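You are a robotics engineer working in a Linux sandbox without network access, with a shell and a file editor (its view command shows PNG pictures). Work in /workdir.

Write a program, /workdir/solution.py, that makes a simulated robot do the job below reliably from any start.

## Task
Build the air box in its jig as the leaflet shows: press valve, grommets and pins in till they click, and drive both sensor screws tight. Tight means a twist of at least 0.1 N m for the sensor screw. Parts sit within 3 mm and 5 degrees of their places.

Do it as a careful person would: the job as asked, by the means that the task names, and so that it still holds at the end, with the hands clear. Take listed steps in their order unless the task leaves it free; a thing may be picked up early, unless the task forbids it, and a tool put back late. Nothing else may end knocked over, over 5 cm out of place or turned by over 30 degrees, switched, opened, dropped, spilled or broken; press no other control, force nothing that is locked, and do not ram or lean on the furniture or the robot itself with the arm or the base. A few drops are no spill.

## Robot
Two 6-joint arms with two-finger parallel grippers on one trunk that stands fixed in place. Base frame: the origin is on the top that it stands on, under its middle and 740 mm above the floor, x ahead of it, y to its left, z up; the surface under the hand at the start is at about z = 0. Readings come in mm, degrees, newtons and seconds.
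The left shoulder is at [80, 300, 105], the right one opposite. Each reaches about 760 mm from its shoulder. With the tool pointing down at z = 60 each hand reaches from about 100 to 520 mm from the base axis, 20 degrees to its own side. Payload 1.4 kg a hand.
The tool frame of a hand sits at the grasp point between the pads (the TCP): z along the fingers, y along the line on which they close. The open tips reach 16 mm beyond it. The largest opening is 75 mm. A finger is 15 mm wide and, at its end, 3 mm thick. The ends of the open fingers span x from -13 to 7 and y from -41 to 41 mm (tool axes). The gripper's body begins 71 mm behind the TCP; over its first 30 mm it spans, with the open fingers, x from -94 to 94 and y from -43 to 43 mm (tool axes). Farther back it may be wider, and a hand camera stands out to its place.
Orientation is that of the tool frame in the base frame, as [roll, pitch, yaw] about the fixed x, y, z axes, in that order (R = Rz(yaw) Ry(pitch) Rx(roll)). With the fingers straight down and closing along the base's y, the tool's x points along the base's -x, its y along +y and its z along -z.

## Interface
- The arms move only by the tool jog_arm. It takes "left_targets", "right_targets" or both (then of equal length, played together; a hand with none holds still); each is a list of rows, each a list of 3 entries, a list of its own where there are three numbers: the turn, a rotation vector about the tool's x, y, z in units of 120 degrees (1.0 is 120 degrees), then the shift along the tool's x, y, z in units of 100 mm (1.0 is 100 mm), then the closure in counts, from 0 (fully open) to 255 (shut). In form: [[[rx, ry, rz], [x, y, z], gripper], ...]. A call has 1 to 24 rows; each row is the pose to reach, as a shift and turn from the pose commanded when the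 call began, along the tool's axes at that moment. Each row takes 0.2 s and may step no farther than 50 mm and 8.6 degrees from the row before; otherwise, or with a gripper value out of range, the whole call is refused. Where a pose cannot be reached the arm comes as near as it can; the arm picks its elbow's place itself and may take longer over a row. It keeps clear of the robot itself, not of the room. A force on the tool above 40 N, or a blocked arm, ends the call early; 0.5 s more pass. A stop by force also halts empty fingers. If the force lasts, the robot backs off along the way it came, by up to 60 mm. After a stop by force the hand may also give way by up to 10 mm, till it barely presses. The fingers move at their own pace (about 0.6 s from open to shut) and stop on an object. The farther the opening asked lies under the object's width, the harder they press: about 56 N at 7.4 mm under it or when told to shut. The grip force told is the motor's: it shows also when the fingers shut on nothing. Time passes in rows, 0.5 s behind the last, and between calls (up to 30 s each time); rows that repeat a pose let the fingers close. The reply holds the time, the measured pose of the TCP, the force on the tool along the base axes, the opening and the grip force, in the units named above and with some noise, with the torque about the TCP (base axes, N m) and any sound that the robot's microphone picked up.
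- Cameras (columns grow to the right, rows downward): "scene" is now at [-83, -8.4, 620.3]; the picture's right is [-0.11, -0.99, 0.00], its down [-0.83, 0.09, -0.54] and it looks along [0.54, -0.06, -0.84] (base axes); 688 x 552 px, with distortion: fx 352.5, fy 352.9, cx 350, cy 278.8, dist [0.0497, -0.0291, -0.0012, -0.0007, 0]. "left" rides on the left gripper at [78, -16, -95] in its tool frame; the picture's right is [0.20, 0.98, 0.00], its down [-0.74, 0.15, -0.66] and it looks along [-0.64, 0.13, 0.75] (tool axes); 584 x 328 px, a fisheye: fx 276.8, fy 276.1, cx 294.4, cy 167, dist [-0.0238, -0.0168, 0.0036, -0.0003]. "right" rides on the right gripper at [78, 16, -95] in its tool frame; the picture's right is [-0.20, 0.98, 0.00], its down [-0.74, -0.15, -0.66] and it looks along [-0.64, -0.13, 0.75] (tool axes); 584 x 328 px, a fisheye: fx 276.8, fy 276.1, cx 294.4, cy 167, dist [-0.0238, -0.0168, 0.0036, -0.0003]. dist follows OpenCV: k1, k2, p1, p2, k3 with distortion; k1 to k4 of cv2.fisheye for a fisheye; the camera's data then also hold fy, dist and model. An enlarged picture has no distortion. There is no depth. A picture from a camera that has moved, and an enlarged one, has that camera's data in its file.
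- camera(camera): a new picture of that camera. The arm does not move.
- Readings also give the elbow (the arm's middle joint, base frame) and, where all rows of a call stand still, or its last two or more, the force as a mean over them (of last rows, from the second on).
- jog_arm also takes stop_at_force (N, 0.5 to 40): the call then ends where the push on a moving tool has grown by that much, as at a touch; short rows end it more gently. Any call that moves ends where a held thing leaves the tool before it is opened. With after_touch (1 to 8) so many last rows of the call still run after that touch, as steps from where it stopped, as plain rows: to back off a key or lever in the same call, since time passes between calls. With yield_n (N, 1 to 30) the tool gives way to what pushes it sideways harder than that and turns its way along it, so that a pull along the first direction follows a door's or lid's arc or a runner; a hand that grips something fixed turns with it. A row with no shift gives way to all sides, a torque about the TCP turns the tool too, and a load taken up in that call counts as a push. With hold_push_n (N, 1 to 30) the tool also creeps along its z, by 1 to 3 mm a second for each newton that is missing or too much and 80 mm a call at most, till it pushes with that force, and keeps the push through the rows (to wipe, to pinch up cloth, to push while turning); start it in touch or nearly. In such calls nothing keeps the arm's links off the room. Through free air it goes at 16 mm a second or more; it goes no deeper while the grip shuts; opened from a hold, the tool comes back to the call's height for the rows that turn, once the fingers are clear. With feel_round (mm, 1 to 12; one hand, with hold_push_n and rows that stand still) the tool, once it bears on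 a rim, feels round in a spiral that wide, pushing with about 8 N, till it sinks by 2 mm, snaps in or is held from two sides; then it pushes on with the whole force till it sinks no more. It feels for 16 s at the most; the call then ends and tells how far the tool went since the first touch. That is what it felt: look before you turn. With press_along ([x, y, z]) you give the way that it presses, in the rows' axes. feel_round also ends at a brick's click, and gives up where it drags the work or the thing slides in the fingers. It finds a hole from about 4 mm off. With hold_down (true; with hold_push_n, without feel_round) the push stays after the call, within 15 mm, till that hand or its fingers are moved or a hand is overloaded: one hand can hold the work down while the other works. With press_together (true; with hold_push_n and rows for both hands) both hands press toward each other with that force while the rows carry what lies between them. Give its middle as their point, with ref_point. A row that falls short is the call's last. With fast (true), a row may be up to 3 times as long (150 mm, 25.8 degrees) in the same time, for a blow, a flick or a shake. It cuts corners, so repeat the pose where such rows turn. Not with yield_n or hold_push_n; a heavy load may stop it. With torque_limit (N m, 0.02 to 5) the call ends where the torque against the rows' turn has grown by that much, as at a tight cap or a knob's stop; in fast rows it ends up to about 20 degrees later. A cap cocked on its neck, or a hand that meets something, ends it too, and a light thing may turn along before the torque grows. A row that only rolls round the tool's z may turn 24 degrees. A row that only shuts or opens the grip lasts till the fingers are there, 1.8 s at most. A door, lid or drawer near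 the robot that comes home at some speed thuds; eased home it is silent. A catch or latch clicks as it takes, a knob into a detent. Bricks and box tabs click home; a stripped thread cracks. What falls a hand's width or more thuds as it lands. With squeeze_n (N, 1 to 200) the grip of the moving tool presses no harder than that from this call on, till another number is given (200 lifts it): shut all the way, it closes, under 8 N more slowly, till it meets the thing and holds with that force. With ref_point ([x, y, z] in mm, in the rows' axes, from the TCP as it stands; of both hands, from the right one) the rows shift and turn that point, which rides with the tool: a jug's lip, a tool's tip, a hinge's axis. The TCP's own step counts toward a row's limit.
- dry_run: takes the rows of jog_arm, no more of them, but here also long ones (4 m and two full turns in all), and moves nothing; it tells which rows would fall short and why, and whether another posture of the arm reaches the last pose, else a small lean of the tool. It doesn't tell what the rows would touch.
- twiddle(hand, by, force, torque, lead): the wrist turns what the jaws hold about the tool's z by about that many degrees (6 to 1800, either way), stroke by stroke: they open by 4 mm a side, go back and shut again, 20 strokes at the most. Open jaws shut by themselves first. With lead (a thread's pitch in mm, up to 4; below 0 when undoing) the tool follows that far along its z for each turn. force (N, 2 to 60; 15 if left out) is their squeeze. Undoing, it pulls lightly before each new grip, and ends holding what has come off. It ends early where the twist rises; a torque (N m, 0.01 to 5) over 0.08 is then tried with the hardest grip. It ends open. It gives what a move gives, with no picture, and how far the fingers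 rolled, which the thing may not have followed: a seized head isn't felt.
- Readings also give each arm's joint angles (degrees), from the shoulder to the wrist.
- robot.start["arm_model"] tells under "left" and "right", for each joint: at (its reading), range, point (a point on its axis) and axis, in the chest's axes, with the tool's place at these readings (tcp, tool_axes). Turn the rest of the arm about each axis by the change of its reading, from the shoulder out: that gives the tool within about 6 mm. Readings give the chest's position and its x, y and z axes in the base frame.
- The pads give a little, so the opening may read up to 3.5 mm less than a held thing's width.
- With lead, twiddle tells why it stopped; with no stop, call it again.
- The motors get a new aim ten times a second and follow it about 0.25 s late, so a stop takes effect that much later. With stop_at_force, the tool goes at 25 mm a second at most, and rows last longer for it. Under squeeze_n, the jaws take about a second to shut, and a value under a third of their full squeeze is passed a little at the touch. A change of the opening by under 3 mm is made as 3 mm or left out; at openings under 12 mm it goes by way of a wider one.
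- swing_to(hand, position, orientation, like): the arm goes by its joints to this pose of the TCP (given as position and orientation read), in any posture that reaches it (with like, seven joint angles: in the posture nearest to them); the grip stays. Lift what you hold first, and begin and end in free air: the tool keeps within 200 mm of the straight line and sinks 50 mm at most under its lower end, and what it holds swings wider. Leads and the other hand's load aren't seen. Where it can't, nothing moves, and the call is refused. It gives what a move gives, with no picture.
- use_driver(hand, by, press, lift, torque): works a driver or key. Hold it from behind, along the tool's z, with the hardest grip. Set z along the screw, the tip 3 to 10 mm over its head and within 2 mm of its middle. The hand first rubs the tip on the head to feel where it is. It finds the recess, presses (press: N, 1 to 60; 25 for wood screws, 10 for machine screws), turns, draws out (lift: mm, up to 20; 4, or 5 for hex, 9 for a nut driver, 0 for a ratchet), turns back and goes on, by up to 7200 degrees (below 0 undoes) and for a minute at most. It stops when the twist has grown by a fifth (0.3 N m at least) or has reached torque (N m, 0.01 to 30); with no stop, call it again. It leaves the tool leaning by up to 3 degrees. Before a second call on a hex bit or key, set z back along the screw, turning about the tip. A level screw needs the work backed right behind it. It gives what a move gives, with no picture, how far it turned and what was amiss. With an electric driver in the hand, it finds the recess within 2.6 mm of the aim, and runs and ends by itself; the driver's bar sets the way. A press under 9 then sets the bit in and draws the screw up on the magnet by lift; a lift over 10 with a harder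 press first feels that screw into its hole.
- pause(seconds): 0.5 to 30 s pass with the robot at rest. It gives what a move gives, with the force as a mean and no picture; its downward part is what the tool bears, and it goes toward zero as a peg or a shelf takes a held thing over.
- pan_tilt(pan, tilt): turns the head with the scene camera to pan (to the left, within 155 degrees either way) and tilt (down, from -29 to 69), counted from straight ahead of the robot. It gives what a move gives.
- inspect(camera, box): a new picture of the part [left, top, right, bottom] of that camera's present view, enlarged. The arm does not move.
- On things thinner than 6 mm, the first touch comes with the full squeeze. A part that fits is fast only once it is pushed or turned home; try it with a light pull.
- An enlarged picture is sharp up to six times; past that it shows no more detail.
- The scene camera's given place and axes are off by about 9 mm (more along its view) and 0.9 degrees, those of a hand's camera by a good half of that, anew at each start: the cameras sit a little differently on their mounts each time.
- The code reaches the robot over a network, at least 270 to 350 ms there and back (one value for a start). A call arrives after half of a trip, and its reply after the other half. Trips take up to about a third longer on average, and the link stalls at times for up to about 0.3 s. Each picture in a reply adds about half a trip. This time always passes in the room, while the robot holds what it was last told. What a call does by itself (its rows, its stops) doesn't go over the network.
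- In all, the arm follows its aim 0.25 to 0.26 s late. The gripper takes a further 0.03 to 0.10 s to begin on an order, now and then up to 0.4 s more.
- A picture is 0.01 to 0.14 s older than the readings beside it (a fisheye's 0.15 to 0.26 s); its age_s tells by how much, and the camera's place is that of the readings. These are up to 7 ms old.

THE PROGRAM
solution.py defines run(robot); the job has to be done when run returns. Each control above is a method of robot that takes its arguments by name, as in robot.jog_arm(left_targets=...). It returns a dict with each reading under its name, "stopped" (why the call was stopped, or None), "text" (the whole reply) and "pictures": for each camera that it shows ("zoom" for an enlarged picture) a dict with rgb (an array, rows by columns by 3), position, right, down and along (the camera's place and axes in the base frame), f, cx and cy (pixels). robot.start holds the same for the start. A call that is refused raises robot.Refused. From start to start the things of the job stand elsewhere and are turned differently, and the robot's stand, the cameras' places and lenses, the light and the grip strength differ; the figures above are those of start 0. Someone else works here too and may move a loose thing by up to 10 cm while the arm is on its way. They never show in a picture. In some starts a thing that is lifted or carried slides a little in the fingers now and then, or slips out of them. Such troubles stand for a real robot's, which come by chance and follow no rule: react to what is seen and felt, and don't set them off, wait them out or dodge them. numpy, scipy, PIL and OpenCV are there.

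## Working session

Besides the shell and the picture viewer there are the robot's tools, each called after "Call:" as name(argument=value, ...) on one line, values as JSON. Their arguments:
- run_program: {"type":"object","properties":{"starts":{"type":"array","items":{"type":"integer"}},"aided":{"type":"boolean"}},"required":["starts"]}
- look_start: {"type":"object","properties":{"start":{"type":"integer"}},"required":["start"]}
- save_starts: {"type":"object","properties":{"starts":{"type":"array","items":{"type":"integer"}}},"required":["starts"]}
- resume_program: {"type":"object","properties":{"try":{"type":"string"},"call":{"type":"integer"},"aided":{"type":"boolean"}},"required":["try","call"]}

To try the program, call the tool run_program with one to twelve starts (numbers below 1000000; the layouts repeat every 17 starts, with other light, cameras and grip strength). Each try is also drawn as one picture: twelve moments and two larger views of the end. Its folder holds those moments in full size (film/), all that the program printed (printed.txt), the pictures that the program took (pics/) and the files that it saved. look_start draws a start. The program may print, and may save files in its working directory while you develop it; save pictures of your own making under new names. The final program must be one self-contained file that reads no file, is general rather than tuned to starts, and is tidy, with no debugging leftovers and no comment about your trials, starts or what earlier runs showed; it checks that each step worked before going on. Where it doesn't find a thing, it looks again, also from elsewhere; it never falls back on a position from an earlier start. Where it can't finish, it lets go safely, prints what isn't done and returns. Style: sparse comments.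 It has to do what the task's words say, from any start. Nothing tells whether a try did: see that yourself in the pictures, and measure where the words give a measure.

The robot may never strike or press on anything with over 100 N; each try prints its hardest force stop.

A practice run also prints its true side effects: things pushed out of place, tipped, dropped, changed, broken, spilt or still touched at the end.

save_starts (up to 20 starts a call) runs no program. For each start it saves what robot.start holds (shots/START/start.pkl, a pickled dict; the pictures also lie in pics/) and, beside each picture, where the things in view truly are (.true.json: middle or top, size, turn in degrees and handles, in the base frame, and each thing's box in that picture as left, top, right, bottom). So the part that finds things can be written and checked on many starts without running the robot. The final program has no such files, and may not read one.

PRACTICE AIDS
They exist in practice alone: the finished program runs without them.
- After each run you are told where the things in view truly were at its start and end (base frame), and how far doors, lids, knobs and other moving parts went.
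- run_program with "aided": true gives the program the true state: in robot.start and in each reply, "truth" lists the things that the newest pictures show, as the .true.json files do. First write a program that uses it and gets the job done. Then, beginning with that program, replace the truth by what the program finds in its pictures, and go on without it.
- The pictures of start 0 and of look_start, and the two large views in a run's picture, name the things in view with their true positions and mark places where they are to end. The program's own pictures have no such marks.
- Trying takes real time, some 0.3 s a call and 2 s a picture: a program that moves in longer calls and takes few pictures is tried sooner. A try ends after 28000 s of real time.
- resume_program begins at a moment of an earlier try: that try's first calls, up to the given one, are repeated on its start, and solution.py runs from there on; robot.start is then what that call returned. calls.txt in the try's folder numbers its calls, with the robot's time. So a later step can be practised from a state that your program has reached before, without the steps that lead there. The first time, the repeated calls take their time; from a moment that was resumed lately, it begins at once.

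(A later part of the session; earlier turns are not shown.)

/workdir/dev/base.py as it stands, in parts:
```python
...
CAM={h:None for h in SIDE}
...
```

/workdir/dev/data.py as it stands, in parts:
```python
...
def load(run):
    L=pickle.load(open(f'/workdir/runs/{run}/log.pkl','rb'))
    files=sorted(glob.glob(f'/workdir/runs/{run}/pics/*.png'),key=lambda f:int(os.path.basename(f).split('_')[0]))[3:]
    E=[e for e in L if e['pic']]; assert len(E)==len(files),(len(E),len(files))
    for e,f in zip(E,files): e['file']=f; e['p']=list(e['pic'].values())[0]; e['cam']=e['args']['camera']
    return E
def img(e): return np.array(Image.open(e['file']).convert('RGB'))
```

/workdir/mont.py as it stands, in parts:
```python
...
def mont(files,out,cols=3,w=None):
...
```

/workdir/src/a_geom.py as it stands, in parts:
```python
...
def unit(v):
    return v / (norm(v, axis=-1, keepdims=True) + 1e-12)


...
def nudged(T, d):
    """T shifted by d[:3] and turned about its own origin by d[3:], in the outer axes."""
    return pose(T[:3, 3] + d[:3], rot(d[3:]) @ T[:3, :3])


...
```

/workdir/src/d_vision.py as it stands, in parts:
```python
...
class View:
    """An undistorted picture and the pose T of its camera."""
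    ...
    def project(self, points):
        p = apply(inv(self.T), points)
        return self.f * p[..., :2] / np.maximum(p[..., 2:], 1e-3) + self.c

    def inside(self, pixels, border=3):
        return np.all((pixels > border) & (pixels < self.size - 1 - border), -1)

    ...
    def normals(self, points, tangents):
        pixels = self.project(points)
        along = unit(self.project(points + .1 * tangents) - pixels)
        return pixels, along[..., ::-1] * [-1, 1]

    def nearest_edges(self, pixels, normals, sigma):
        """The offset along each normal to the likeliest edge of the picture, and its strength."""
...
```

```bash
cd /workdir && cat dev/pm.py && cat dev/par.json | python3 -c "import json,sys; d=json.load(sys.stdin); [print(k,{a:round(b,1) for a,b in v.items()}) for k,v in d.items()]"; cat dev/eng.py dev/kin2.py dev/data.py tr.py mont.py; python3 tr.py 0
```

```text
from eng import *
class P(dict):
    __getattr__=dict.__getitem__
PAR=dict(
jig=P(X=149,Y=89,H=12,bx=141,by=81,br=4,kx=53,kl=17,ky=61,kw=12,kh=28,kh2=20,kc=5,ex=91,el=17,px=124,py=38,pr=12.5,ph=56),
rack=P(X=116,Y=56,H=14,bx=109,by=49,br=3,g0=-91,gd=62.5,gy=26,gr=10.4,vx=91,vr=7.5,pd=50.5,py=-30,pr=4.4),
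stand=P(X=102,Y=56,H=14,bx=95,by=49,br=3,hx=-56,hy=30,hr=7.5,s0=-71,s1=-25,sy=-33,sr=2.8,tx=62,ty=0,tr=11,th=56),
housing=P(X=98,Y=68,R=10,H=70,z1=56,xi=94.5,yi=64.5,ri=7,zl=60,xl=85,yl=55,rl=5,bX=90,bY=60,bR=8,zf=4,ex=124,ey=38,er=17,ei=10.2,e0=44,e1=56,lx=60,ly=80,lr=11,li=4.2,l0=54,l1=70,vx=-45,vy=16,vr=11,vi=7,vh=14,tr=19,ti=16,tz=30,ty=94),
filter=P(X=93,Y=63,R=8,z0=30,z1=38,wx=80,wy=50,bw=5,hx=25,hy=6,hz=58,pX=83,pY=53),
cover=P(X=98,Y=68,R=10,z0=6,z1=10,lx=60,ly=80,lr=11,li=5,l0=6,l1=13,aX=90,aY=60,tX=74,tY=44,tz=40,x0=-66,x1=2,py=18,pz=66,s0=-56,s1=-8,sr=3,qx=-35,qw=7.5,qv=7.5,tx=48,tr=22,ti=18,th=79,gy=18,gz=56,gx=28),
sensor=P(x0=-29,x1=35,fy=11,f0=0,f1=3,h0=-21,h1=27,hr=3.5,bx=12,by=12,bz=24,ch=2.5,cx=7,cy=-23,c0=8,c1=22,px=6.5,py=6.5,pz=-24),
valve=P(R=11,r=7,z0=-8,z1=10,ch=1.5),
grommet=P(R=14.3,r=10,z0=-10,z1=11,wr=9,wz=12.5,hr=3.2),
pin=P(R=8,r=4,z0=-15,z1=14,ch=1.2),
screw=P(R=5,r=2.4,z0=-12,z1=4.5,ch=1.2),
)
class S(Shape):
    memo={}
    def __init__(s,name,step=1.5): Shape.__init__(s,step); s.name=name; s.k=0
    def count(s,l):
        s.k+=1
        return S.memo.setdefault((s.name,s.k),Shape.count(s,l))
def plate(s,p):
    s.box(-p.X,p.X,-p.Y,p.Y,0,p.H)
    for a in (-1,1):
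        for b in (-1,1): s.ring((a*p.bx,b*p.by,p.H),p.br)
def make(n,p):
    s=S(n,1.5 if n not in ('pin','screw','valve','grommet','sensor') else .8)
    if n=='jig':
        plate(s,p)
        sec=np.array([[0,p.H],[p.kw,p.H],[p.kw,p.kh],[p.kc,p.kh],[0,p.kh2]])
        for turn,d,x,l in [(0,p.ky,p.kx,p.kl),(0,p.ky,-p.kx,p.kl),(180,p.ky,p.kx,p.kl),(180,p.ky,-p.kx,p.kl),(90,p.ex,0,p.el),(270,p.ex,0,p.el)]:
            s.prism(*[np.c_[np.full(5,x+e),sec+[d,0]]@rz(turn).T for e in (-l,l)])
        for c in ((-p.px,0,0),(p.px,p.py,0),(p.px,-p.py,0)): s.lathe(c,[(p.pr,p.H),(p.pr,p.ph)])
    if n=='rack':
        plate(s,p)
        for k in range(3): s.ring((p.g0+k*p.gd,p.gy,p.H),p.gr)
        s.ring((p.vx,p.gy,p.H),p.vr)
        for k in range(4): s.ring(((k-1.5)*p.pd,p.py,p.H),p.pr)
    if n=='stand':
        plate(s,p); s.ring((p.hx,p.hy,p.H),p.hr)
        for x in (p.s0,p.s1): s.ring((x,p.sy,p.H),p.sr)
        s.lathe((p.tx,p.ty,0),[(p.tr,p.H),(p.tr,p.th)])
    if n=='housing':
        for X,Y,z,r in ((p.X,p.Y,p.H,p.R),(p.X,p.Y,p.z1,p.R),(p.xi,p.yi,p.H,p.ri),(p.xi,p.yi,p.zl,p.ri),(p.xl,p.yl,p.zl,p.rl),(p.xl,p.yl,p.zf,p.rl),(p.bX,p.bY,0,p.bR)): s.loop(outline(-X,X,-Y,Y,z,r))
        for (xi,yi,X,Y,z0,z1) in ((p.xi,p.yi,p.X,p.Y,p.z1,p.H),(p.xl,p.yl,p.bX,p.bY,0,p.zl),(p.xl,p.yl,p.xi,p.yi,p.z1,p.zl)):
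            s.block(xi,X,-Y+3,Y-3,z0,z1);s.block(-X,-xi,-Y+3,Y-3,z0,z1);s.block(-X+3,X-3,yi,Y,z0,z1);s.block(-X+3,X-3,-Y,-yi,z0,z1)
        s.block(-p.xl,p.xl,-p.yl,p.yl,0,p.zf)
        for x,y in ((-p.ex,0),(p.ex,p.ey),(p.ex,-p.ey)):
            s.lathe((x,y,0),[(p.er,p.e0),(p.er,p.e1)]); s.ring((x,y,p.e1),p.ei); s.block(*sorted((x*.72,x*.9)),y-10,y+10,p.e0,p.e1-1)
        for a in (-1,1):
            for b in (-1,1): s.lathe((a*p.lx,b*p.ly,0),[(p.lr,p.l0),(p.lr,p.l1)]); s.ring((a*p.lx,b*p.ly,p.l1),p.li)
        s.lathe((p.vx,p.vy,0),[(p.vr,p.zf),(p.vr,p.vh)]); s.ring((p.vx,p.vy,p.vh),p.vi)
        s.lathe((0,0,p.tz),[(p.tr,p.bY),(p.tr,p.ty)],rx(-90)); s.ring((0,p.ty,p.tz),p.ti,rx(-90))
    if n=='filter':
        s.box(-p.X,p.X,-p.Y,p.Y,p.z0,p.z1,p.R); s.box(-p.pX,p.pX,-p.pY,p.pY,0,p.z0); s.box(-p.hx,p.hx,-p.hy,p.hy,p.z1,p.hz)
        for a in (-1,1): s.loop(outline(-p.wx,p.wx,a*p.bw,a*p.wy,p.z1))
    if n=='cover':
        s.box(-p.X,p.X,-p.Y,p.Y,p.z0,p.z1,p.R)
        s.solid(outline(-p.aX,p.aX,-p.aY,p.aY,p.z1,8,1),outline(-p.tX,p.tX,-p.tY,p.tY,p.tz,8,1)); s.loop(outline(-p.aX,p.aX,-p.aY,p.aY,p.z1,8))
        for a in (-1,1):
            for b in (-1,1): s.lathe((a*p.lx,b*p.ly,0),[(p.lr,p.l0),(p.lr,p.l1)]); s.ring((a*p.lx,b*p.ly,p.l1),p.li)
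        s.box(p.x0,p.x1,-p.py,p.py,p.tz,p.pz); s.loop(outline(p.qx-p.qw,p.qx+p.qw,-p.qv,p.qv,p.pz)); s.block(p.x1,p.gx,-p.gy,p.gy,p.tz,p.gz)
        for x in (p.s0,p.s1): s.ring((x,0,p.pz),p.sr)
        s.lathe((p.tx,0,0),[(p.tr,p.tz),(p.tr,p.th)]); s.ring((p.tx,0,p.th),p.ti)
    if n=='sensor':
        s.box(p.x0,p.x1,-p.fy,p.fy,p.f0,p.f1)
        for x in (p.h0,p.h1): s.ring((x,0,p.f1),p.hr)
        s.prism(outline(-p.bx,p.bx,-p.by,p.by,p.f1+1,p.ch,1),outline(-p.bx,p.bx,-p.by,p.by,p.bz-p.ch,p.ch,1))
        s.solid(outline(-p.bx,p.bx,-p.by,p.by,p.bz-p.ch,p.ch,1),outline(-p.bx+p.ch,p.bx-p.ch,-p.by+p.ch,p.by-p.ch,p.bz,.1,1)); s.loop(outline(-p.bx+p.ch,p.bx-p.ch,-p.by+p.ch,p.by-p.ch,p.bz))
        s.box(-p.cx,p.cx,p.cy,-p.by,p.c0,p.c1); s.box(-p.px,p.px,-p.py,p.py,p.pz,0)
    if n=='valve': s.lathe((0,0,0),[(p.r,p.z0),(p.r,0),(p.R,0),(p.R,p.z1-p.ch),(p.R-p.ch,p.z1)])
    if n=='grommet': s.lathe((0,0,0),[(p.r,p.z0),(p.r,0),(p.R,0),(p.R,p.z1),(p.wr,p.z1),(p.wr,p.wz)]); s.ring((0,0,p.wz),p.hr)
    if n in('pin','screw'): s.lathe((0,0,0),[(p.r-p.ch,p.z0),(p.r,p.z0+p.ch),(p.r,0),(p.R,0),(p.R,p.z1-p.ch),(p.R-p.ch,p.z1)],rings=(0,2,3,5))
    return s.done()
jig {'X': 148.6, 'Y': 88.6, 'H': 12.3, 'bx': 140.1, 'by': 80.0, 'br': 4.0, 'kx': 53.0, 'kl': 17.1, 'ky': 61.0, 'kw': 12.1, 'kh': 28.3, 'kh2': 23.3, 'kc': 4.0, 'ex': 91.0, 'el': 18.0, 'px': 124.0, 'py': 38.0, 'pr': 12.9, 'ph': 54.2}
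rack {'X': 115.1, 'Y': 55.1, 'H': 18.1, 'bx': 108.0, 'by': 48.0, 'br': 2.9, 'g0': -90.0, 'gd': 62.0, 'gy': 26.0, 'gr': 10.3, 'vx': 90.0, 'vr': 7.3, 'pd': 50.0, 'py': -30.0, 'pr': 4.3}
stand {'X': 100.1, 'Y': 55.1, 'H': 18.1, 'bx': 93.1, 'by': 48.0, 'br': 3.0, 'hx': -55.0, 'hy': 30.0, 'hr': 7.3, 's0': -70.1, 's1': -25.0, 'sy': -32.0, 'sr': 2.7, 'tx': 60.0, 'ty': -0.0, 'tr': 10.9, 'th': 60.6}
housing {'X': 97.7, 'Y': 67.2, 'R': 9.1, 'H': 68.8, 'z1': 51.1, 'xi': 95.1, 'yi': 63.9, 'ri': 9.9, 'zl': 55.3, 'xl': 85.9, 'yl': 55.8, 'rl': 6.3, 'bX': 89.4, 'bY': 61.3, 'bR': 10.5, 'zf': 4.5, 'ex': 124.0, 'ey': 38.0, 'er': 16.9, 'ei': 9.9, 'e0': 43.2, 'e1': 55.0, 'lx': 60.0, 'ly': 79.9, 'lr': 11.0, 'li': 4.9, 'l0': 58.3, 'l1': 70.2, 'vx': -42.2, 'vy': -13.5, 'vr': 9.7, 'vi': 9.1, 'vh': 11.3, 'tr': 19.0, 'ti': 15.7, 'tz': 29.1, 'ty': 94.0}
filter {'X': 93.2, 'Y': 63.1, 'R': 8.5, 'z0': 31.8, 'z1': 38.2, 'wx': 77.4, 'wy': 49.9, 'bw': 5.1, 'hx': 25.0, 'hy': 6.2, 'hz': 56.3, 'pX': 83.6, 'pY': 52.5}
cover {'X': 98.1, 'Y': 68.1, 'R': 12.6, 'z0': 6.6, 'z1': 10.6, 'lx': 60.0, 'ly': 79.9, 'lr': 11.0, 'li': 5.2, 'l0': 6.7, 'l1': 12.5, 'aX': 93.0, 'aY': 62.9, 'tX': 74.0, 'tY': 44.0, 'tz': 38.9, 'x0': -62.9, 'x1': 4.8, 'py': 17.9, 'pz': 64.5, 's0': -53.0, 's1': -5.1, 'sr': 2.9, 'qx': -32.1, 'qw': 7.5, 'qv': 7.2, 'tx': 53.9, 'tr': 21.9, 'ti': 17.6, 'th': 78.7, 'gy': 18.0, 'gz': 56.0, 'gx': 28.0}
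sensor {'x0': -28.9, 'x1': 34.9, 'fy': 11.0, 'f0': -0.0, 'f1': 3.4, 'h0': -21.2, 'h1': 26.9, 'hr': 3.6, 'bx': 11.6, 'by': 11.0, 'bz': 23.7, 'ch': 2.0, 'cx': 6.1, 'cy': -23.6, 'c0': 8.9, 'c1': 20.7, 'px': 6.9, 'py': 6.0, 'pz': -23.6}
valve {'R': 10.9, 'r': 9.3, 'z0': -6.8, 'z1': 9.4, 'ch': -0.0}
grommet {'R': 14.5, 'r': 9.9, 'z0': -9.6, 'z1': 10.0, 'wr': 9.0, 'wz': 11.5, 'hr': 3.1}
pin {'R': 8.0, 'r': 3.9, 'z0': -15.9, 'z1': 13.0, 'ch': 1.2}
screw {'R': 5.4, 'r': 2.9, 'z0': -14.0, 'z1': 4.1, 'ch': 1.1}
import os
for f in ('a_geom','b_shape','d_vision'): exec(compile(open(f'/workdir/src/{f}.py').read(),f'/workdir/src/{f}.py','exec'))
def overlay(view,things,others=(),gain=1,zoom=1):
    im=(255*(view.rgb/255.)**(1/gain)).astype('u1')
    im=cv2.resize(im,None,fx=zoom,fy=zoom,interpolation=cv2.INTER_CUBIC)
    for t in things:
        p,u=view.visible(t,list(things)+list(others),3000)
        if len(p)==0: continue
        px,n=view.normals(apply(t.T,p),u@t.T[:3,:3].T); o,s=view.nearest_edges(px,n,1.5)
        for (x,y),a,b in zip((px+.5)*zoom-.5,o,s):
            cv2.circle(im,(int(x*16),int(y*16)),8*zoom,(0,255,255) if abs(a)<1.2 and b>.1 else (255,0,255),-1,cv2.LINE_AA,4)
    return im
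from eng import *
import base, pickle
from scipy.optimize import least_squares
np.set_printoptions(precision=2,suppress=True,linewidth=200)
K=pickle.load(open('kin.pkl','rb'))
def axes(h,q):
    F=base.frames(h,q); a=F[0][:3,1]
    return [np.array([60,300*base.SIDE[h],0.]),F[0][:3,3],F[1][:3,3],F[2][:3,3],F[3][:3,3],F[3][:3,3]],[UP,a,a,a,-F[3][:3,0],F[4][:3,2]],F
def grav(h,q,m=(1.5,1.0,.45,.4,.9)):
    o,ax,F=axes(h,q)
    com=[(F[0][:3,3]+F[1][:3,3])/2,(F[1][:3,3]+F[2][:3,3])/2,F[3][:3,3]*.8+.2*F[2][:3,3],apply(F[4],[-44,0,-130]),apply(F[4],[-25,0,-95])]
    first=[0,0,1,2,3,4]
    return np.array([sum(np.cross(c-o[j],[0,0,-9.81*w])@ax[j] for c,w in list(zip(com,m))[first[j]:])/1000 for j in range(6)])
if __name__=='__main__':
  for run in ('005_start8','005_start7'):
    for h in base.SIDE:
        S=[k for k in K if k['run']==run and k['h']==h]
        G=np.array([grav(h,k['q']) for k in S]); Dn=np.array([np.sign(k['cmd']-k['before']) for k in S])
        print(run,h,len(S),'cam given-true',np.std([between(k['C0'],k['C']) for k in S],0),np.mean([between(k['C0'],k['C']) for k in S],0))
        print('  given vs reading',np.std([(inv(base.fk(h,k['q'])@base.CAM[h])@k['C0'])[:3,3] for k in S],0),np.std([rotvec(inv(base.fk(h,k['q'])@base.CAM[h])@k['C0']) for k in S],0))
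        print('  read-cmd mean',np.mean([k['q']-k['cmd'] for k in S],0),'sd',np.std([k['q']-k['cmd'] for k in S],0))
        for mode in ('off','flex','flex+sign','all','all+scale'):
            def model(x,i,k):
                q=k['q']+x[:6]+x[6:12]*G[i]*(mode!='off')+x[12:18]*np.tanh(G[i]/.1)*('sign' in mode or 'all' in mode)+x[18:24]*Dn[i]*('all' in mode)+x[36:42]*(k['q']-[0,25,80,60,0,0])/100*('scale' in mode)
                return nudged(np.eye(4),x[24:30])@base.fk(h,q)@nudged(base.CAM[h],x[30:36])
            Ws=[np.linalg.cholesky(np.linalg.inv(k['cov']*4+spread([.5,.5,.5,.1,.1,.1]))).T for k in S]
            def res(x): return np.r_[np.concatenate([W@between(model(x,i,k),k['C']) for i,(k,W) in enumerate(zip(S,Ws))]),x/np.r_[[3]*24,1,1,1,.1,.1,.1,5,5,5,.5,.5,.5,[3]*6]]
            s=least_squares(res,np.zeros(42),loss='soft_l1'); x=s.x
            e=np.array([between(model(x,i,k),k['C']) for i,k in enumerate(S)])
            print(' ',mode,'cost',round(s.cost),'mad',1.48*np.median(np.abs(e),0))
        print('   ',x.reshape(7,6).round(2).tolist())
from base import *
import glob, json, os
from PIL import Image
def load(run):
    L=pickle.load(open(f'/workdir/runs/{run}/log.pkl','rb'))
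    files=sorted(glob.glob(f'/workdir/runs/{run}/pics/*.png'),key=lambda f:int(os.path.basename(f).split('_')[0]))[3:]
    E=[e for e in L if e['pic']]; assert len(E)==len(files),(len(E),len(files))
    for e,f in zip(E,files): e['file']=f; e['p']=list(e['pic'].values())[0]; e['cam']=e['args']['camera']
    return E
def img(e): return np.array(Image.open(e['file']).convert('RGB'))
import json,sys
def truth(s):
    T=[]
    for c in ('scene','left','right'):
        for t in json.load(open(f'shots/{s}/pics/000_{c}.true.json'))['things']:
            if not any(t['name']==u['name'] and t.get('centre')==u.get('centre') for u in T): T.append(t)
    return T
if __name__=='__main__':
    for s in range(17):
        print('--',s)
        print('; '.join(f"{t['name'].split()[-1]} {[int(v) for v in t['centre']]} y{t['yaw']:.0f} t{t['tilt']}" for t in truth(s)))
import sys
from PIL import Image, ImageDraw
def mont(files,out,cols=3,w=None):
    ims=[Image.open(f).convert('RGB') if isinstance(f,str) else Image.fromarray(f) for f in files]
    if w: ims=[i.resize((w,int(i.size[1]*w/i.size[0])),Image.LANCZOS) for i in ims]
    cw=max(i.size[0] for i in ims)
    rows=[ims[k:k+cols] for k in range(0,len(ims),cols)]
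    H=sum(max(i.size[1] for i in r) for r in rows)
    W=Image.new('RGB',(cw*min(cols,len(ims)),H)); y=0;n=0
    for r in rows:
        for j,i in enumerate(r):
            W.paste(i,(cw*j,y))
            if isinstance(files[n],str): ImageDraw.Draw(W).text((cw*j+2,y+2),files[n].split('/')[-1][:-4],fill=(255,255,0))
            n+=1
        y+=max(i.size[1] for i in r)
    W.save(out)
if __name__=='__main__':
    mont(sys.argv[3:],'pics/m.png',int(sys.argv[1]),int(sys.argv[2]) or None)
-- 0
housing [482, 195, 35] y-90 t0; filter [528, -109, 29] y-89 t0; cover [487, -422, 39] y-98 t0; sensor [190, -193, 24] y-86 t0; valve [319, -26, 21] y-154 t0; grommet [475, -13, 11] y75 t180; grommet [89, 7, 11] y-38 t0; grommet [109, 159, 11] y82 t0; pin [279, 29, 20] y41 t90; pin [230, 165, 8] y93 t90; pin [329, 382, 8] y110 t90; pin [370, 110, 8] y27 t90; screw [460, -265, 4] y12 t78; screwdriver [296, -455, 66] y-87 t84; notebook [700, 400, 7] y-81 t0; leaflet [742, -65, 133] y-93 t0
-- 1
housing [482, 195, 35] y-90 t0; filter [514, -132, 29] y68 t0; cover [454, -428, 39] y79 t0; sensor [330, -126, 36] y-165 t0; valve [276, 373, 9] y174 t0; grommet [359, 419, 11] y132 t0; grommet [210, -49, 11] y166 t0; grommet [160, 245, 11] y89 t0; pin [216, 281, 8] y-131 t90; pin [181, 125, 8] y-150 t90; pin [391, 365, 8] y-14 t90; pin [266, -12, 20] y132 t90; screw [301, -262, 4] y-98 t78; screw [208, -161, 4] y46 t78; screwdriver [296, -455, 66] y-87 t84; notebook [700, 400, 7] y-81 t0
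-- 2
housing [482, 95, 35] y-90 t0; filter [515, -200, 29] y173 t0; cover [495, -563, 39] y176 t0; sensor [255, -156, 36] y83 t0; valve [351, -34, 9] y-47 t0; grommet [85, 87, 11] y-66 t0; grommet [85, -2, 11] y173 t0; grommet [118, -54, 11] y-170 t0; pin [164, -137, 8] y-137 t90; pin [228, 25, 8] y67 t90; pin [222, -58, 8] y67 t90; pin [326, -192, 20] y152 t90; screw [380, -196, 16] y-28 t77; screw [189, -327, 4] y-174 t78; screwdriver [296, -555, 66] y-87 t84; notebook [700, 300, 7] y-81 t0
-- 3
housing [458, 609, 35] y89 t0; filter [517, 338, 29] y-2 t0; cover [454, -1, 39] y-94 t0; sensor [179, 213, 24] y157 t0; valve [381, 277, 21] y-65 t0; grommet [252, 752, 11] y124 t0; grommet [189, 635, 11] y139 t0; grommet [120, 442, 11] y22 t0; pin [183, 724, 8] y-14 t90; pin [193, 687, 8] y35 t90; pin [213, 334, 8] y-169 t90; pin [295, 321, 20] y-145 t90; screw [168, 50, 4] y-116 t78; screw [204, 162, 4] y132 t78; screwdriver [296, -55, 66] y-87 t84; leaflet [737, 324, 133] y-93 t0
-- 4
housing [482, -5, 35] y-90 t0; filter [521, -332, 29] y114 t0; cover [526, -672, 39] y87 t0; sensor [189, -457, 24] y150 t0; valve [361, -138, 9] y144 t0; grommet [323, -297, 23] y156 t0; grommet [374, -37, 13] y-148 t66; grommet [105, -1, 11] y124 t0; pin [369, -89, 8] y-47 t90; pin [224, -86, 8] y56 t90; pin [212, -145, 8] y-23 t90; pin [268, 132, 8] y-146 t90; screw [323, -415, 16] y-72 t77; screw [200, -395, 4] y164 t78; notebook [700, 200, 7] y-81 t0; leaflet [739, -237, 133] y-92 t0
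-- 5
housing [480, 544, 35] y-90 t0; filter [541, 113, 29] y108 t0; cover [527, -119, 39] y-172 t0; sensor [169, 89, 24] y133 t0; valve [375, 191, 21] y-66 t0; grommet [340, 253, 23] y173 t0; grommet [80, 608, 11] y133 t0; grommet [211, 220, 11] y60 t0; pin [176, 565, 8] y136 t90; pin [307, 680, 8] y-158 t90; pin [284, 237, 20] y-11 t90; screw [372, 142, 16] y-169 t77; screw [390, 6, 4] y-75 t78; screwdriver [296, -155, 66] y-87 t84; filter [730, -350, 65] y-102 t0; leaflet [755, 194, 133] y-89 t0
-- 6
housing [477, 511, 35] y-92 t0; filter [524, 181, 29] y-92 t0; cover [494, -76, 39] y-86 t0; sensor [183, 84, 24] y-63 t0; valve [177, 172, 9] y107 t0; grommet [384, 696, 11] y-136 t0; grommet [274, 373, 11] y-168 t0; grommet [100, 486, 11] y79 t0; pin [192, 306, 8] y-5 t90; pin [266, 197, 20] y-14 t90; pin [208, 354, 8] y-107 t90; screw [371, -37, 4] y15 t78; screw [309, 124, 16] y-56 t77; screwdriver [296, -155, 66] y-87 t84; leaflet [706, 214, 133] y-90 t0; filter [730, -350, 65] y-102 t0
-- 7
housing [452, 248, 35] y94 t0; filter [518, -160, 29] y-89 t0; cover [505, -455, 39] y-91 t0; sensor [133, -25, 11] y81 t61; valve [577, 119, 9] y-88 t0; grommet [150, 75, 11] y132 t0; grommet [156, 219, 11] y159 t0; grommet [185, -10, 11] y-174 t0; pin [298, -42, 20] y-52 t90; pin [225, 132, 8] y-90 t90; pin [319, -114, 20] y167 t90; pin [517, 19, 8] y87 t90; screw [304, -151, 16] y-30 t77; screw [174, -195, 4] y-154 t78; screwdriver [296, -455, 66] y-87 t84; notebook [700, 400, 7] y-81 t0
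-- 8
housing [482, 345, 35] y-90 t0; filter [521, -4, 29] y-89 t0; cover [567, -276, 39] y-88 t0; sensor [404, 136, 36] y158 t0; grommet [270, 155, 23] y27 t0; grommet [303, 90, 23] y-115 t0; grommet [338, 224, 14] y-78 t78; pin [230, 379, 8] y71 t90; pin [366, 348, 8] y-51 t90; pin [270, 492, 8] y-105 t90; pin [366, 495, 8] y95 t90; screw [305, -13, 16] y178 t77; screw [314, -130, 4] y-79 t78; screwdriver [296, -304, 66] y-92 t84; leaflet [733, 118, 133] y-96 t0; pot [780, -280, 49] y-90 t0
-- 9
housing [432, 145, 35] y-90 t0; filter [486, -272, 29] y104 t0; cover [437, -510, 39] y168 t0; sensor [265, -173, 36] y124 t0; valve [237, -41, 21] y-110 t0; grommet [329, 334, 11] y8 t0; grommet [476, -117, 11] y174 t0; grommet [70, 133, 11] y-34 t0; pin [304, -73, 20] y176 t90; pin [143, 1, 8] y9 t90; pin [470, -19, 8] y-175 t90; pin [342, -22, 20] y-17 t90; screw [272, -109, 16] y44 t77; screw [180, -234, 4] y-110 t78; screwdriver [246, -505, 66] y-87 t84; notebook [650, 350, 7] y-81 t0
-- 10
housing [464, 220, 35] y-92 t0; filter [527, -58, 29] y-180 t0; cover [506, -460, 39] y-165 t0; sensor [299, -159, 36] y6 t0; valve [288, -91, 21] y94 t0; grommet [321, 409, 11] y59 t0; grommet [379, -2, 23] y-74 t0; grommet [226, 58, 11] y172 t0; pin [223, 344, 8] y-147 t90; pin [222, 220, 8] y-18 t90; pin [200, 257, 8] y96 t90; pin [274, 334, 8] y-16 t90; screw [111, -7, 4] y100 t78; screw [431, -288, 4] y133 t78; screwdriver [296, -455, 66] y-87 t84; notebook [700, 400, 7] y-81 t0
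-- 11
housing [432, 145, 35] y-90 t0; filter [511, -119, 29] y-84 t0; cover [496, -452, 39] y7 t0; sensor [151, -475, 24] y47 t0; valve [301, -101, 21] y71 t0; grommet [118, -8, 11] y-62 t0; grommet [265, 346, 11] y38 t0; grommet [147, 107, 11] y-143 t0; pin [242, -53, 20] y-149 t90; pin [163, 227, 8] y70 t90; pin [343, -76, 20] y-110 t90; pin [234, 285, 8] y148 t90; screw [422, -254, 4] y-134 t78; screw [310, -215, 16] y-70 t77; screwdriver [246, -505, 66] y-87 t84; notebook [650, 350, 7] y-81 t0
-- 12
housing [447, 120, 35] y-91 t0; filter [518, -220, 29] y-6 t0; cover [502, -550, 39] y-84 t0; sensor [140, -458, 24] y85 t0; valve [320, -144, 21] y31 t0; grommet [216, 173, 11] y-100 t0; grommet [183, -136, 11] y-141 t0; grommet [608, -64, 11] y-78 t0; pin [197, 240, 8] y179 t90; pin [304, -96, 20] y-98 t90; pin [464, -75, 8] y127 t90; pin [172, 93, 8] y41 t90; screw [353, -206, 16] y153 t77; screw [220, -354, 4] y37 t78; screwdriver [296, -555, 66] y-87 t84; notebook [700, 300, 7] y-81 t0
-- 13
housing [482, 195, 35] y-90 t0; filter [517, -162, 29] y82 t0; cover [526, -473, 39] y-169 t0; sensor [165, -127, 24] y-71 t0; valve [388, 261, 9] y-101 t180; grommet [151, 185, 11] y99 t0; grommet [163, -44, 11] y39 t0; grommet [332, -169, 23] y-129 t0; pin [255, 373, 8] y-13 t90; pin [335, -36, 20] y-48 t90; pin [203, 119, 8] y93 t90; pin [257, 8, 20] y-144 t90; screw [248, -234, 16] y68 t77; screw [419, -323, 4] y-136 t78; screwdriver [296, -455, 66] y-87 t84; notebook [700, 400, 7] y-81 t0
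-- 14
housing [482, 195, 35] y-90 t0; filter [513, -154, 29] y-93 t0; cover [499, -482, 39] y-32 t0; sensor [119, -136, 24] y166 t0; valve [302, -154, 21] y-66 t0; grommet [203, 141, 11] y-168 t0; grommet [382, -28, 23] y28 t0; pin [259, 74, 8] y130 t90; pin [334, 69, 8] y-103 t90; pin [167, 229, 8] y84 t90; pin [371, -150, 20] y25 t90; screw [297, -21, 16] y123 t77; screw [163, -33, 4] y-77 t78; screwdriver [296, -455, 66] y-87 t84; notebook [700, 400, 7] y-81 t0; leaflet [704, -75, 133] y-89 t0
-- 15
housing [482, 195, 35] y-90 t0; filter [509, -117, 29] y-71 t0; cover [470, -415, 39] y44 t0; sensor [360, -169, 36] y-13 t0; valve [202, 333, 9] y-150 t0; grommet [339, 426, 11] y155 t0; grommet [299, -4, 23] y43 t0; grommet [209, -29, 11] y-52 t0; pin [219, 21, 8] y118 t90; pin [357, -112, 20] y-43 t90; pin [174, 143, 8] y112 t90; pin [324, 358, 8] y11 t90; screw [294, -139, 16] y15 t77; screw [175, -250, 4] y143 t78; screwdriver [296, -455, 66] y-87 t84; notebook [700, 400, 7] y-81 t0
-- 16
housing [461, 115, 35] y-89 t0; filter [551, -144, 29] y-84 t0; cover [493, -443, 39] y114 t0; sensor [420, -211, 36] y-88 t0; valve [199, 53, 9] y-11 t180; grommet [56, 109, 11] y52 t0; grommet [126, -147, 11] y5 t0; grommet [168, 233, 11] y-28 t0; pin [438, -70, 8] y111 t90; pin [299, -31, 8] y163 t90; pin [290, -208, 20] y161 t90; pin [287, -125, 20] y178 t90; screw [209, -389, 4] y137 t78; screw [156, -255, 4] y160 t78; screwdriver [296, -555, 66] y-87 t84; notebook [700, 300, 7] y-81 t0
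```

View /workdir/start0/pics/000_scene.png

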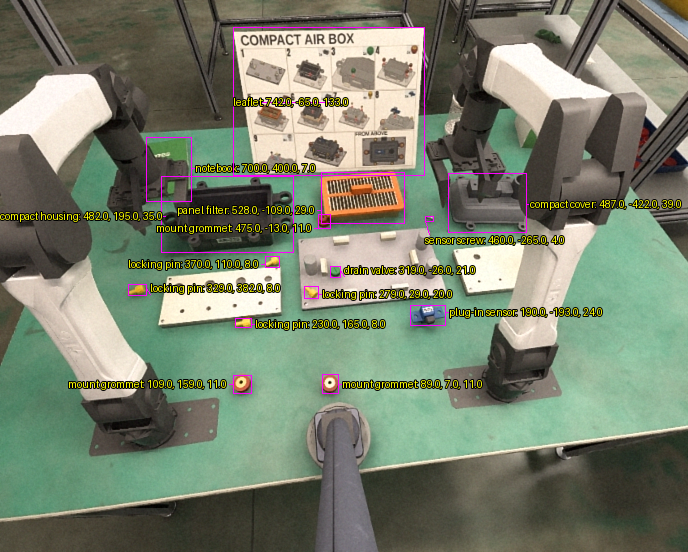

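```bash
cd /workdir/dev && cat > t2.py <<'E'
from data import *
E=load('006_start10')
for i,e in enumerate(E): print(i,e['cam'],e['name'],e['args'].get('box'),e['r']['right_width'],round(e['p']['f']),os.path.basename(e['file']))
E
python3 t2.py; cat ../shots/0/pics/000_scene.true.json | head -c 1800; cat rect.py | head -40
```

```text
0 right inspect [169.0, 25.0, 419.0, 275.0] 75.0 531 053_zoom.png
1 right inspect [169.0, 25.0, 419.0, 275.0] 50.0 531 055_zoom.png
2 right inspect [169.0, 25.0, 419.0, 275.0] 25.0 531 057_zoom.png
3 right inspect [169.0, 25.0, 419.0, 275.0] 10.0 531 060_zoom.png
4 right inspect [169.0, 25.0, 419.0, 275.0] 0.0 531 062_zoom.png
5 right inspect [246.0, 97.0, 342.0, 193.0] 0.0 1626 063_zoom.png
{"time_s": 0.0, "things": [{"name": "compact housing", "centre": [482.0, 195.0, 35.0], "size": [282.0, 185.0, 70.0], "yaw": -90.0, "tilt": 0, "foot_top_z": [0.0, 70.0], "box": [161, 176, 293, 252]}, {"name": "panel filter", "centre": [528.0, -109.0, 29.0], "size": [186.0, 126.0, 58.0], "yaw": -89.0, "tilt": 0, "foot_top_z": [0.0, 58.0], "box": [321, 172, 404, 223]}, {"name": "compact cover", "centre": [487.0, -422.0, 39.0], "size": [196.0, 182.0, 79.0], "yaw": -98.0, "tilt": 0, "foot_top_z": [0.0, 79.0], "box": [448, 173, 526, 232]}, {"name": "plug-in sensor", "centre": [190.0, -193.0, 24.0], "size": [64.0, 35.0, 48.0], "yaw": -86.0, "tilt": 0, "foot_top_z": [0.0, 48.0], "box": [410, 305, 445, 325]}, {"name": "drain valve", "centre": [319.0, -26.0, 21.0], "size": [22.0, 22.0, 18.0], "yaw": -154.0, "tilt": 0, "foot_top_z": [12.0, 30.0], "box": [330, 266, 340, 277]}, {"name": "mount grommet", "centre": [475.0, -13.0, 11.0], "size": [29.0, 28.0, 22.0], "yaw": 75.0, "tilt": 180, "foot_top_z": [0.0, 23.0], "box": [318, 214, 330, 228]}, {"name": "mount grommet",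 "centre": [89.0, 7.0, 11.0], "size": [29.0, 28.0, 22.0], "yaw": -38.0, "tilt": 0, "foot_top_z": [0.0, 23.0], "box": [322, 374, 338, 393]}, {"name": "mount grommet", "centre": [109.0, 159.0, 11.0], "size": [29.0, 28.0, 22.0], "yaw": 82.0, "tilt": 0, "foot_top_z": [0.0, 23.0], "box": [233, 375, 251, 393]}, {"name": "locking pin", "centre": [279.0, 29.0, 20.0], "size": [16.0, 16.0, 29.0], "yaw": 41.0, "tilt": 90, "foot_top_z": [12.0, 28.0], "box": [304, 286, 318, 298]}, {"name": "locking pin", "centre": [230.0, 165.0, 8.0], "size": [16.0, 16.0, 29.0], "yaw": 93.0, "tilt": 90, "foot_top_z": [0.0, 16.0], "box": [235, 318, 251, 327]}, {"name": "locking pin", "centre": [329.0, 382.0, 8.0], "size": [16.0, 16.0, 29.0], "yaw": from data import *
def rect(e,T,z,xr,yr,s=3,C=None,grid=10,gain=1):
    p=e['p']; C=campose(p) if C is None else C
    xs=np.arange(xr[0],xr[1],1/s); ys=np.arange(yr[1],yr[0],-1/s); X,Y=np.meshgrid(xs,ys)
    c=app(inv(C)@T,np.stack([X,Y,0*X+z],-1))
    im=cv2.remap(img(e),(p['f']*c[...,0]/c[...,2]+p['cx']).astype('f4'),(p['f']*c[...,1]/c[...,2]+p['cy']).astype('f4'),cv2.INTER_CUBIC)
    im=(255*(im/255.)**(1/gain)).astype('u1'); o=im.copy()
    for x in range(int(np.ceil(xr[0]/grid))*grid,xr[1],grid):
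        u=int(round((x-xr[0])*s)); cv2.line(o,(u,0),(u,9999),(255,0,0) if x%(5*grid)==0 else (0,0,255),1)
        if x%(2*grid)==0: cv2.putText(im,str(x),(u+1,12),0,.38,(255,255,0)); cv2.putText(o,str(x),(u+1,12),0,.38,(255,255,0))
    for y in range(int(np.ceil(yr[0]/grid))*grid,yr[1],grid):
        v=int(round((yr[1]-y)*s)); cv2.line(o,(0,v),(9999,v),(255,0,0) if y%(5*grid)==0 else (0,0,255),1)
        if y%(2*grid)==0: cv2.putText(im,str(y),(1,v-1),0,.38,(255,255,0)); cv2.putText(o,str(y),(1,v-1),0,.38,(255,255,0))
    return cv2.addWeighted(im,.7,o,.3,0)
def pick(E,n): return [e for e in E if int(os.path.basename(e['file']).split('_')[0])==n][0]
if __name__=='__main__':
    import sys; sys.path.insert(0,'..')
    from mont import mont
    E=load('005_start8'); F=load('005_start7')
    mont([rect(pick(F,24),pose([330,-100,0],Rz(-90)),12,(-165,165),(-100,110)),rect(pick(F,25),pose([305,210,0],Rz(-90)),12,(-165,165),(-100,110)),
      rect(pick(E,27),pose([305,-240,0],Rz(-90)),12,(-165,165),(-100,110)),rect(pick(F,8),pose([452,248,0],Rz(94)),70,(-165,165),(-100,110),gain=1.6),
      rect(pick(E,10),pose([567,-276,0],Rz(-88)),68,(-165,165),(-100,110)),rect(pick(F,9),pose([518,-160,0],Rz(-89)),38,(-165,165),(-100,110))],'../pics/m.png',2)
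```

```bash
cd /workdir && python3 mont.py 3 0 runs/006_start10/pics/0{53,55,57,60,62,63}_zoom.png
```

```text
(no output)
```

View /workdir/pics/m.png

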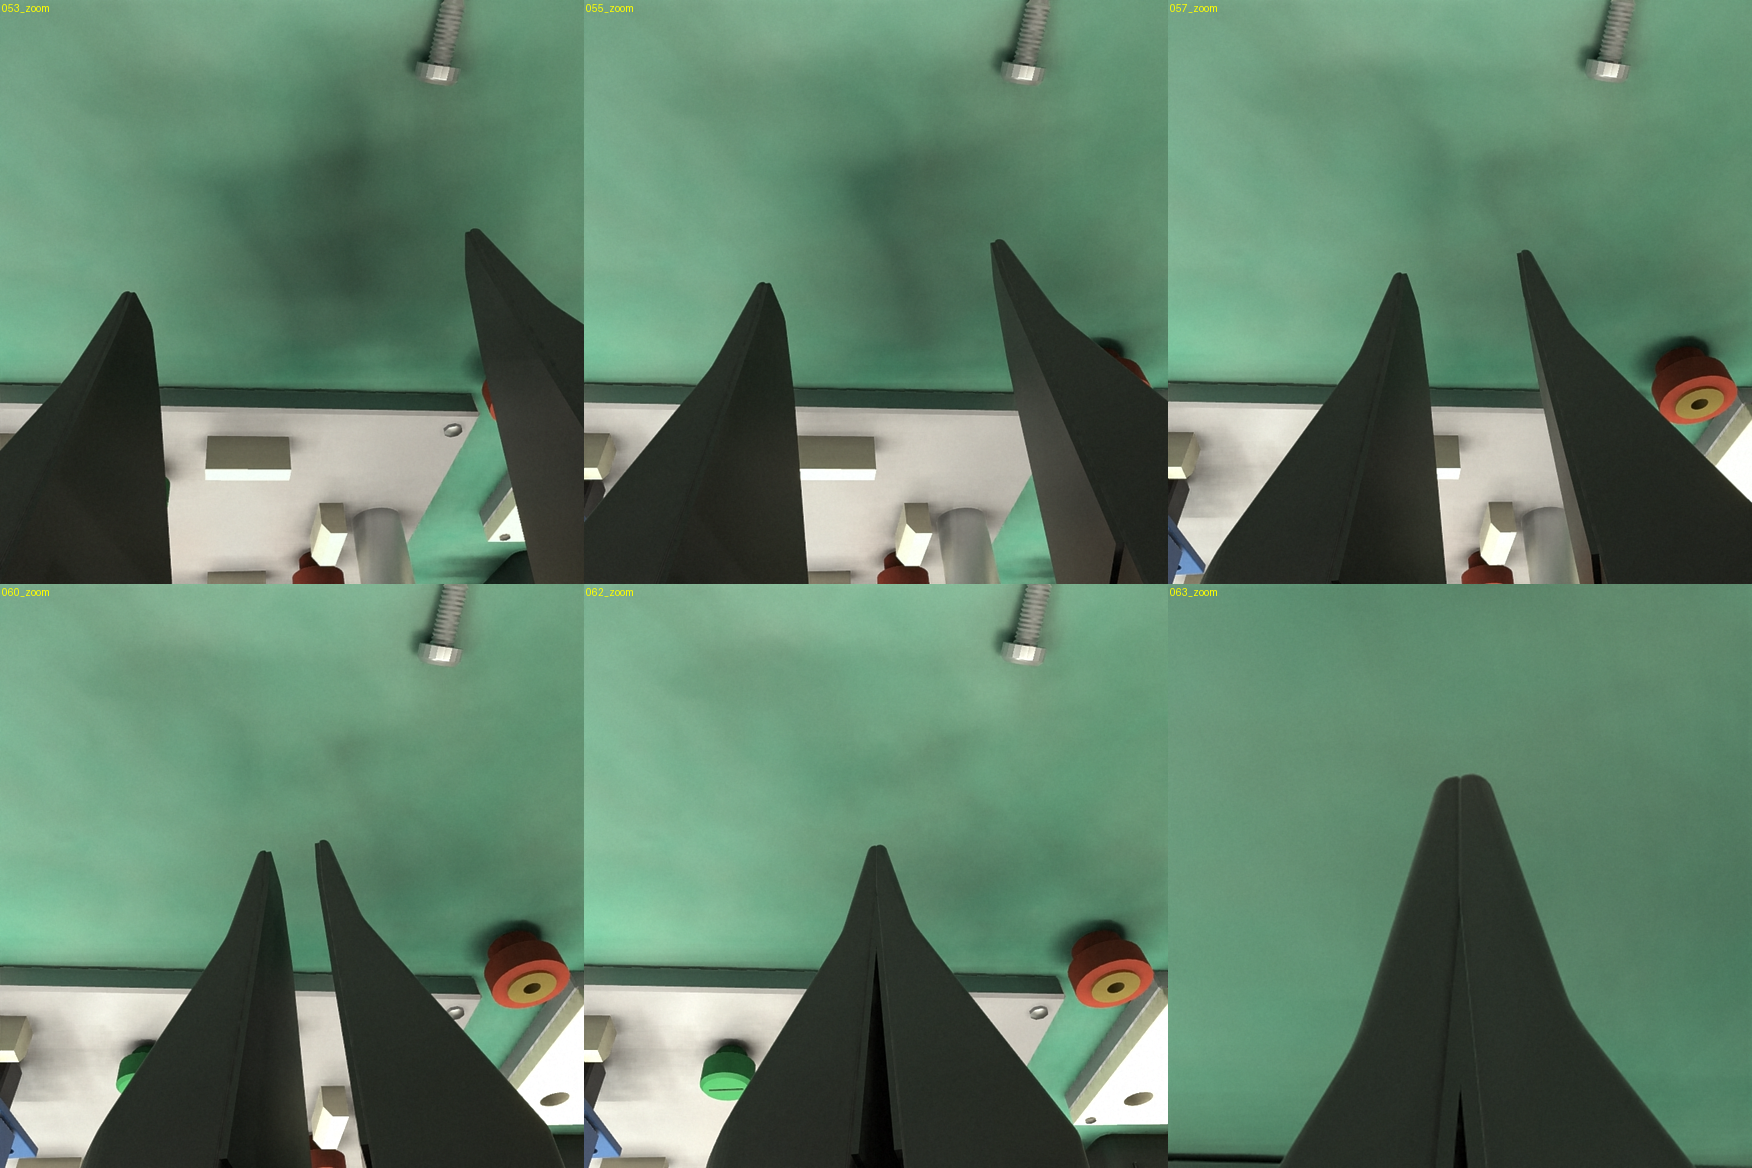

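```bash
cd /workdir/dev && cat > fing.py <<'E'
import data, base
from eng import *
from scipy.optimize import least_squares
import sys; sys.path.insert(0,'..')
from mont import mont
np.set_printoptions(precision=2,suppress=True,linewidth=200)
E=data.load('006_start10')
V=[View(dict(e['p'],rgb=data.img(e)),base.CAM['right']) for e in E]; W=[e['r']['right_width'] for e in E]
# outer front: A(tip) B(knee) C ; inner back: D(tip) F(knee) G ; tip edge
def lines(x,w,side):
    A=[6.5,x[0],14.5];B=[x[1],x[2],x[3]];C=[x[4],x[5],-45]
    D=[x[6],0,14];F=[x[7],0,x[8]];G=[x[9],0,-39]
    L=[(A,B),(B,C),([7,.5,16],[7,1.6,16])]
    if w>20 and (side<0 or w>45): L+=[(D,F),(F,G)]
    return [[(np.array(p)+[0,w/2,0])*[1,side,1] for p in l] for l in L]
def pts(x):
    out=[]
    for v,w in zip(V,W):
        v.T=nudged(base.CAM['right'],x[10:16]); P=[];U=[]
        for side in (1,-1):
            for k,(a,b) in enumerate(lines(x,w,side)):
                n=4 if k==2 else 14
                P+=list(a+np.outer((np.arange(n)+.5)/n,b-a)); U+=[unit(b-a)]*n
        out.append(v.normals(np.array(P),np.array(U)))
    return out
x=np.r_[2.6,7,6.5,-12,7,18,-6,-20,-3,-55,np.zeros(6)]
# start from hand-picked tips
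tips=[((129,292),(474,229)),((180,283),(414,240)),((233,273),(357,250))]
def r0(t):
    o=[]
    for v,w,tp in zip(V,W,tips):
        v.T=nudged(base.CAM['right'],np.r_[t,0,0,0]); o+=list((v.project(np.array([[7,-w/2-1,16],[7,w/2+1,16]]))-tp).ravel())
    return o
s=least_squares(r0,np.zeros(3)); print(s.x,s.fun); x[10:13]=s.x
x0=x.copy()
for sig in (14,10,8,6,4,3,2,1.5,1,1):
    T=[]
    for v,(p,n) in zip(V,pts(x)):
        o,st=v.nearest_edges(p,n,sig); T.append((p+n*o[:,None],n,st*v.inside(p)))
    def res(x): return np.r_[np.concatenate([np.sum((p-t)*n,1)*st for (p,_),(t,n,st) in zip(pts(x),T)])/(.3*sig),(x-x0)/np.r_[[5]*10,5,5,5,.5,.5,.5]]
    s=least_squares(res,x,loss='cauchy'); x=s.x; print(sig,round(s.cost),x)
ims=[]
for v,(p,n) in zip(V,pts(x)):
    im=(255*(v.rgb/255.)**.6).astype('u1')
    for a in p: cv2.circle(im,(int(a[0]*16),int(a[1]*16)),20,(255,0,255),-1,cv2.LINE_AA,4)
    ims.append(im)
mont([ims[0],ims[2],ims[5]],'../pics/m.png',3)
E
python3 fing.py
```

```text
[-8.8  -3.41 13.09] [-0.85 -0.92  0.79  0.92  0.36 -1.13  0.21  0.61  1.06 -0.61 -1.6   0.98]
14 29 [  2.26   7.28   6.58 -11.19   8.41  20.24 -10.11 -22.26  -0.79 -44.9   -9.73  -3.96  13.98  -0.49   0.03   0.  ]
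10 49 [  2.26   7.38   6.49 -11.28   9.12  19.84 -10.46 -21.94  -0.33 -45.95  -9.71  -4.08  13.94  -0.56   0.03  -0.03]
8 66 [  2.26   7.39   6.47 -11.28   9.36  19.64 -10.52 -21.71   0.03 -45.82  -9.7   -4.17  13.91  -0.61   0.03  -0.05]
6 95 [  2.27   7.47   6.44 -11.32   9.9   19.24 -10.47 -20.96   1.06 -45.74  -9.65  -4.31  13.81  -0.7    0.03  -0.07]
4 150 [  2.28   7.51   6.41 -11.31  10.24  18.97 -10.38 -19.93   2.57 -45.7   -9.61  -4.42  13.73  -0.76   0.04  -0.09]
3 196 [  2.28   7.58   6.39 -11.41  10.44  18.83 -10.25 -19.17   3.67 -45.62  -9.58  -4.5   13.68  -0.8    0.04  -0.12]
2 264 [  2.21   8.04   6.38 -12.07  10.81  18.55  -9.7  -18.59   3.91 -45.19  -9.35  -4.67  13.33  -0.83   0.04  -0.19]
1.5 305 [  2.18   8.27   6.38 -12.44  10.96  18.44  -9.31 -18.34   3.86 -44.87  -9.19  -4.71  13.08  -0.83   0.04  -0.23]
1 310 [  2.16   8.44   6.39 -12.75  11.12  18.32  -8.93 -17.9    4.02 -44.62  -9.04  -4.74  12.83  -0.85   0.04  -0.23]
1 301 [  2.16   8.47   6.39 -12.81  11.14  18.3   -8.83 -17.84   4.01 -44.56  -9.01  -4.74  12.77  -0.85   0.04  -0.23]
```

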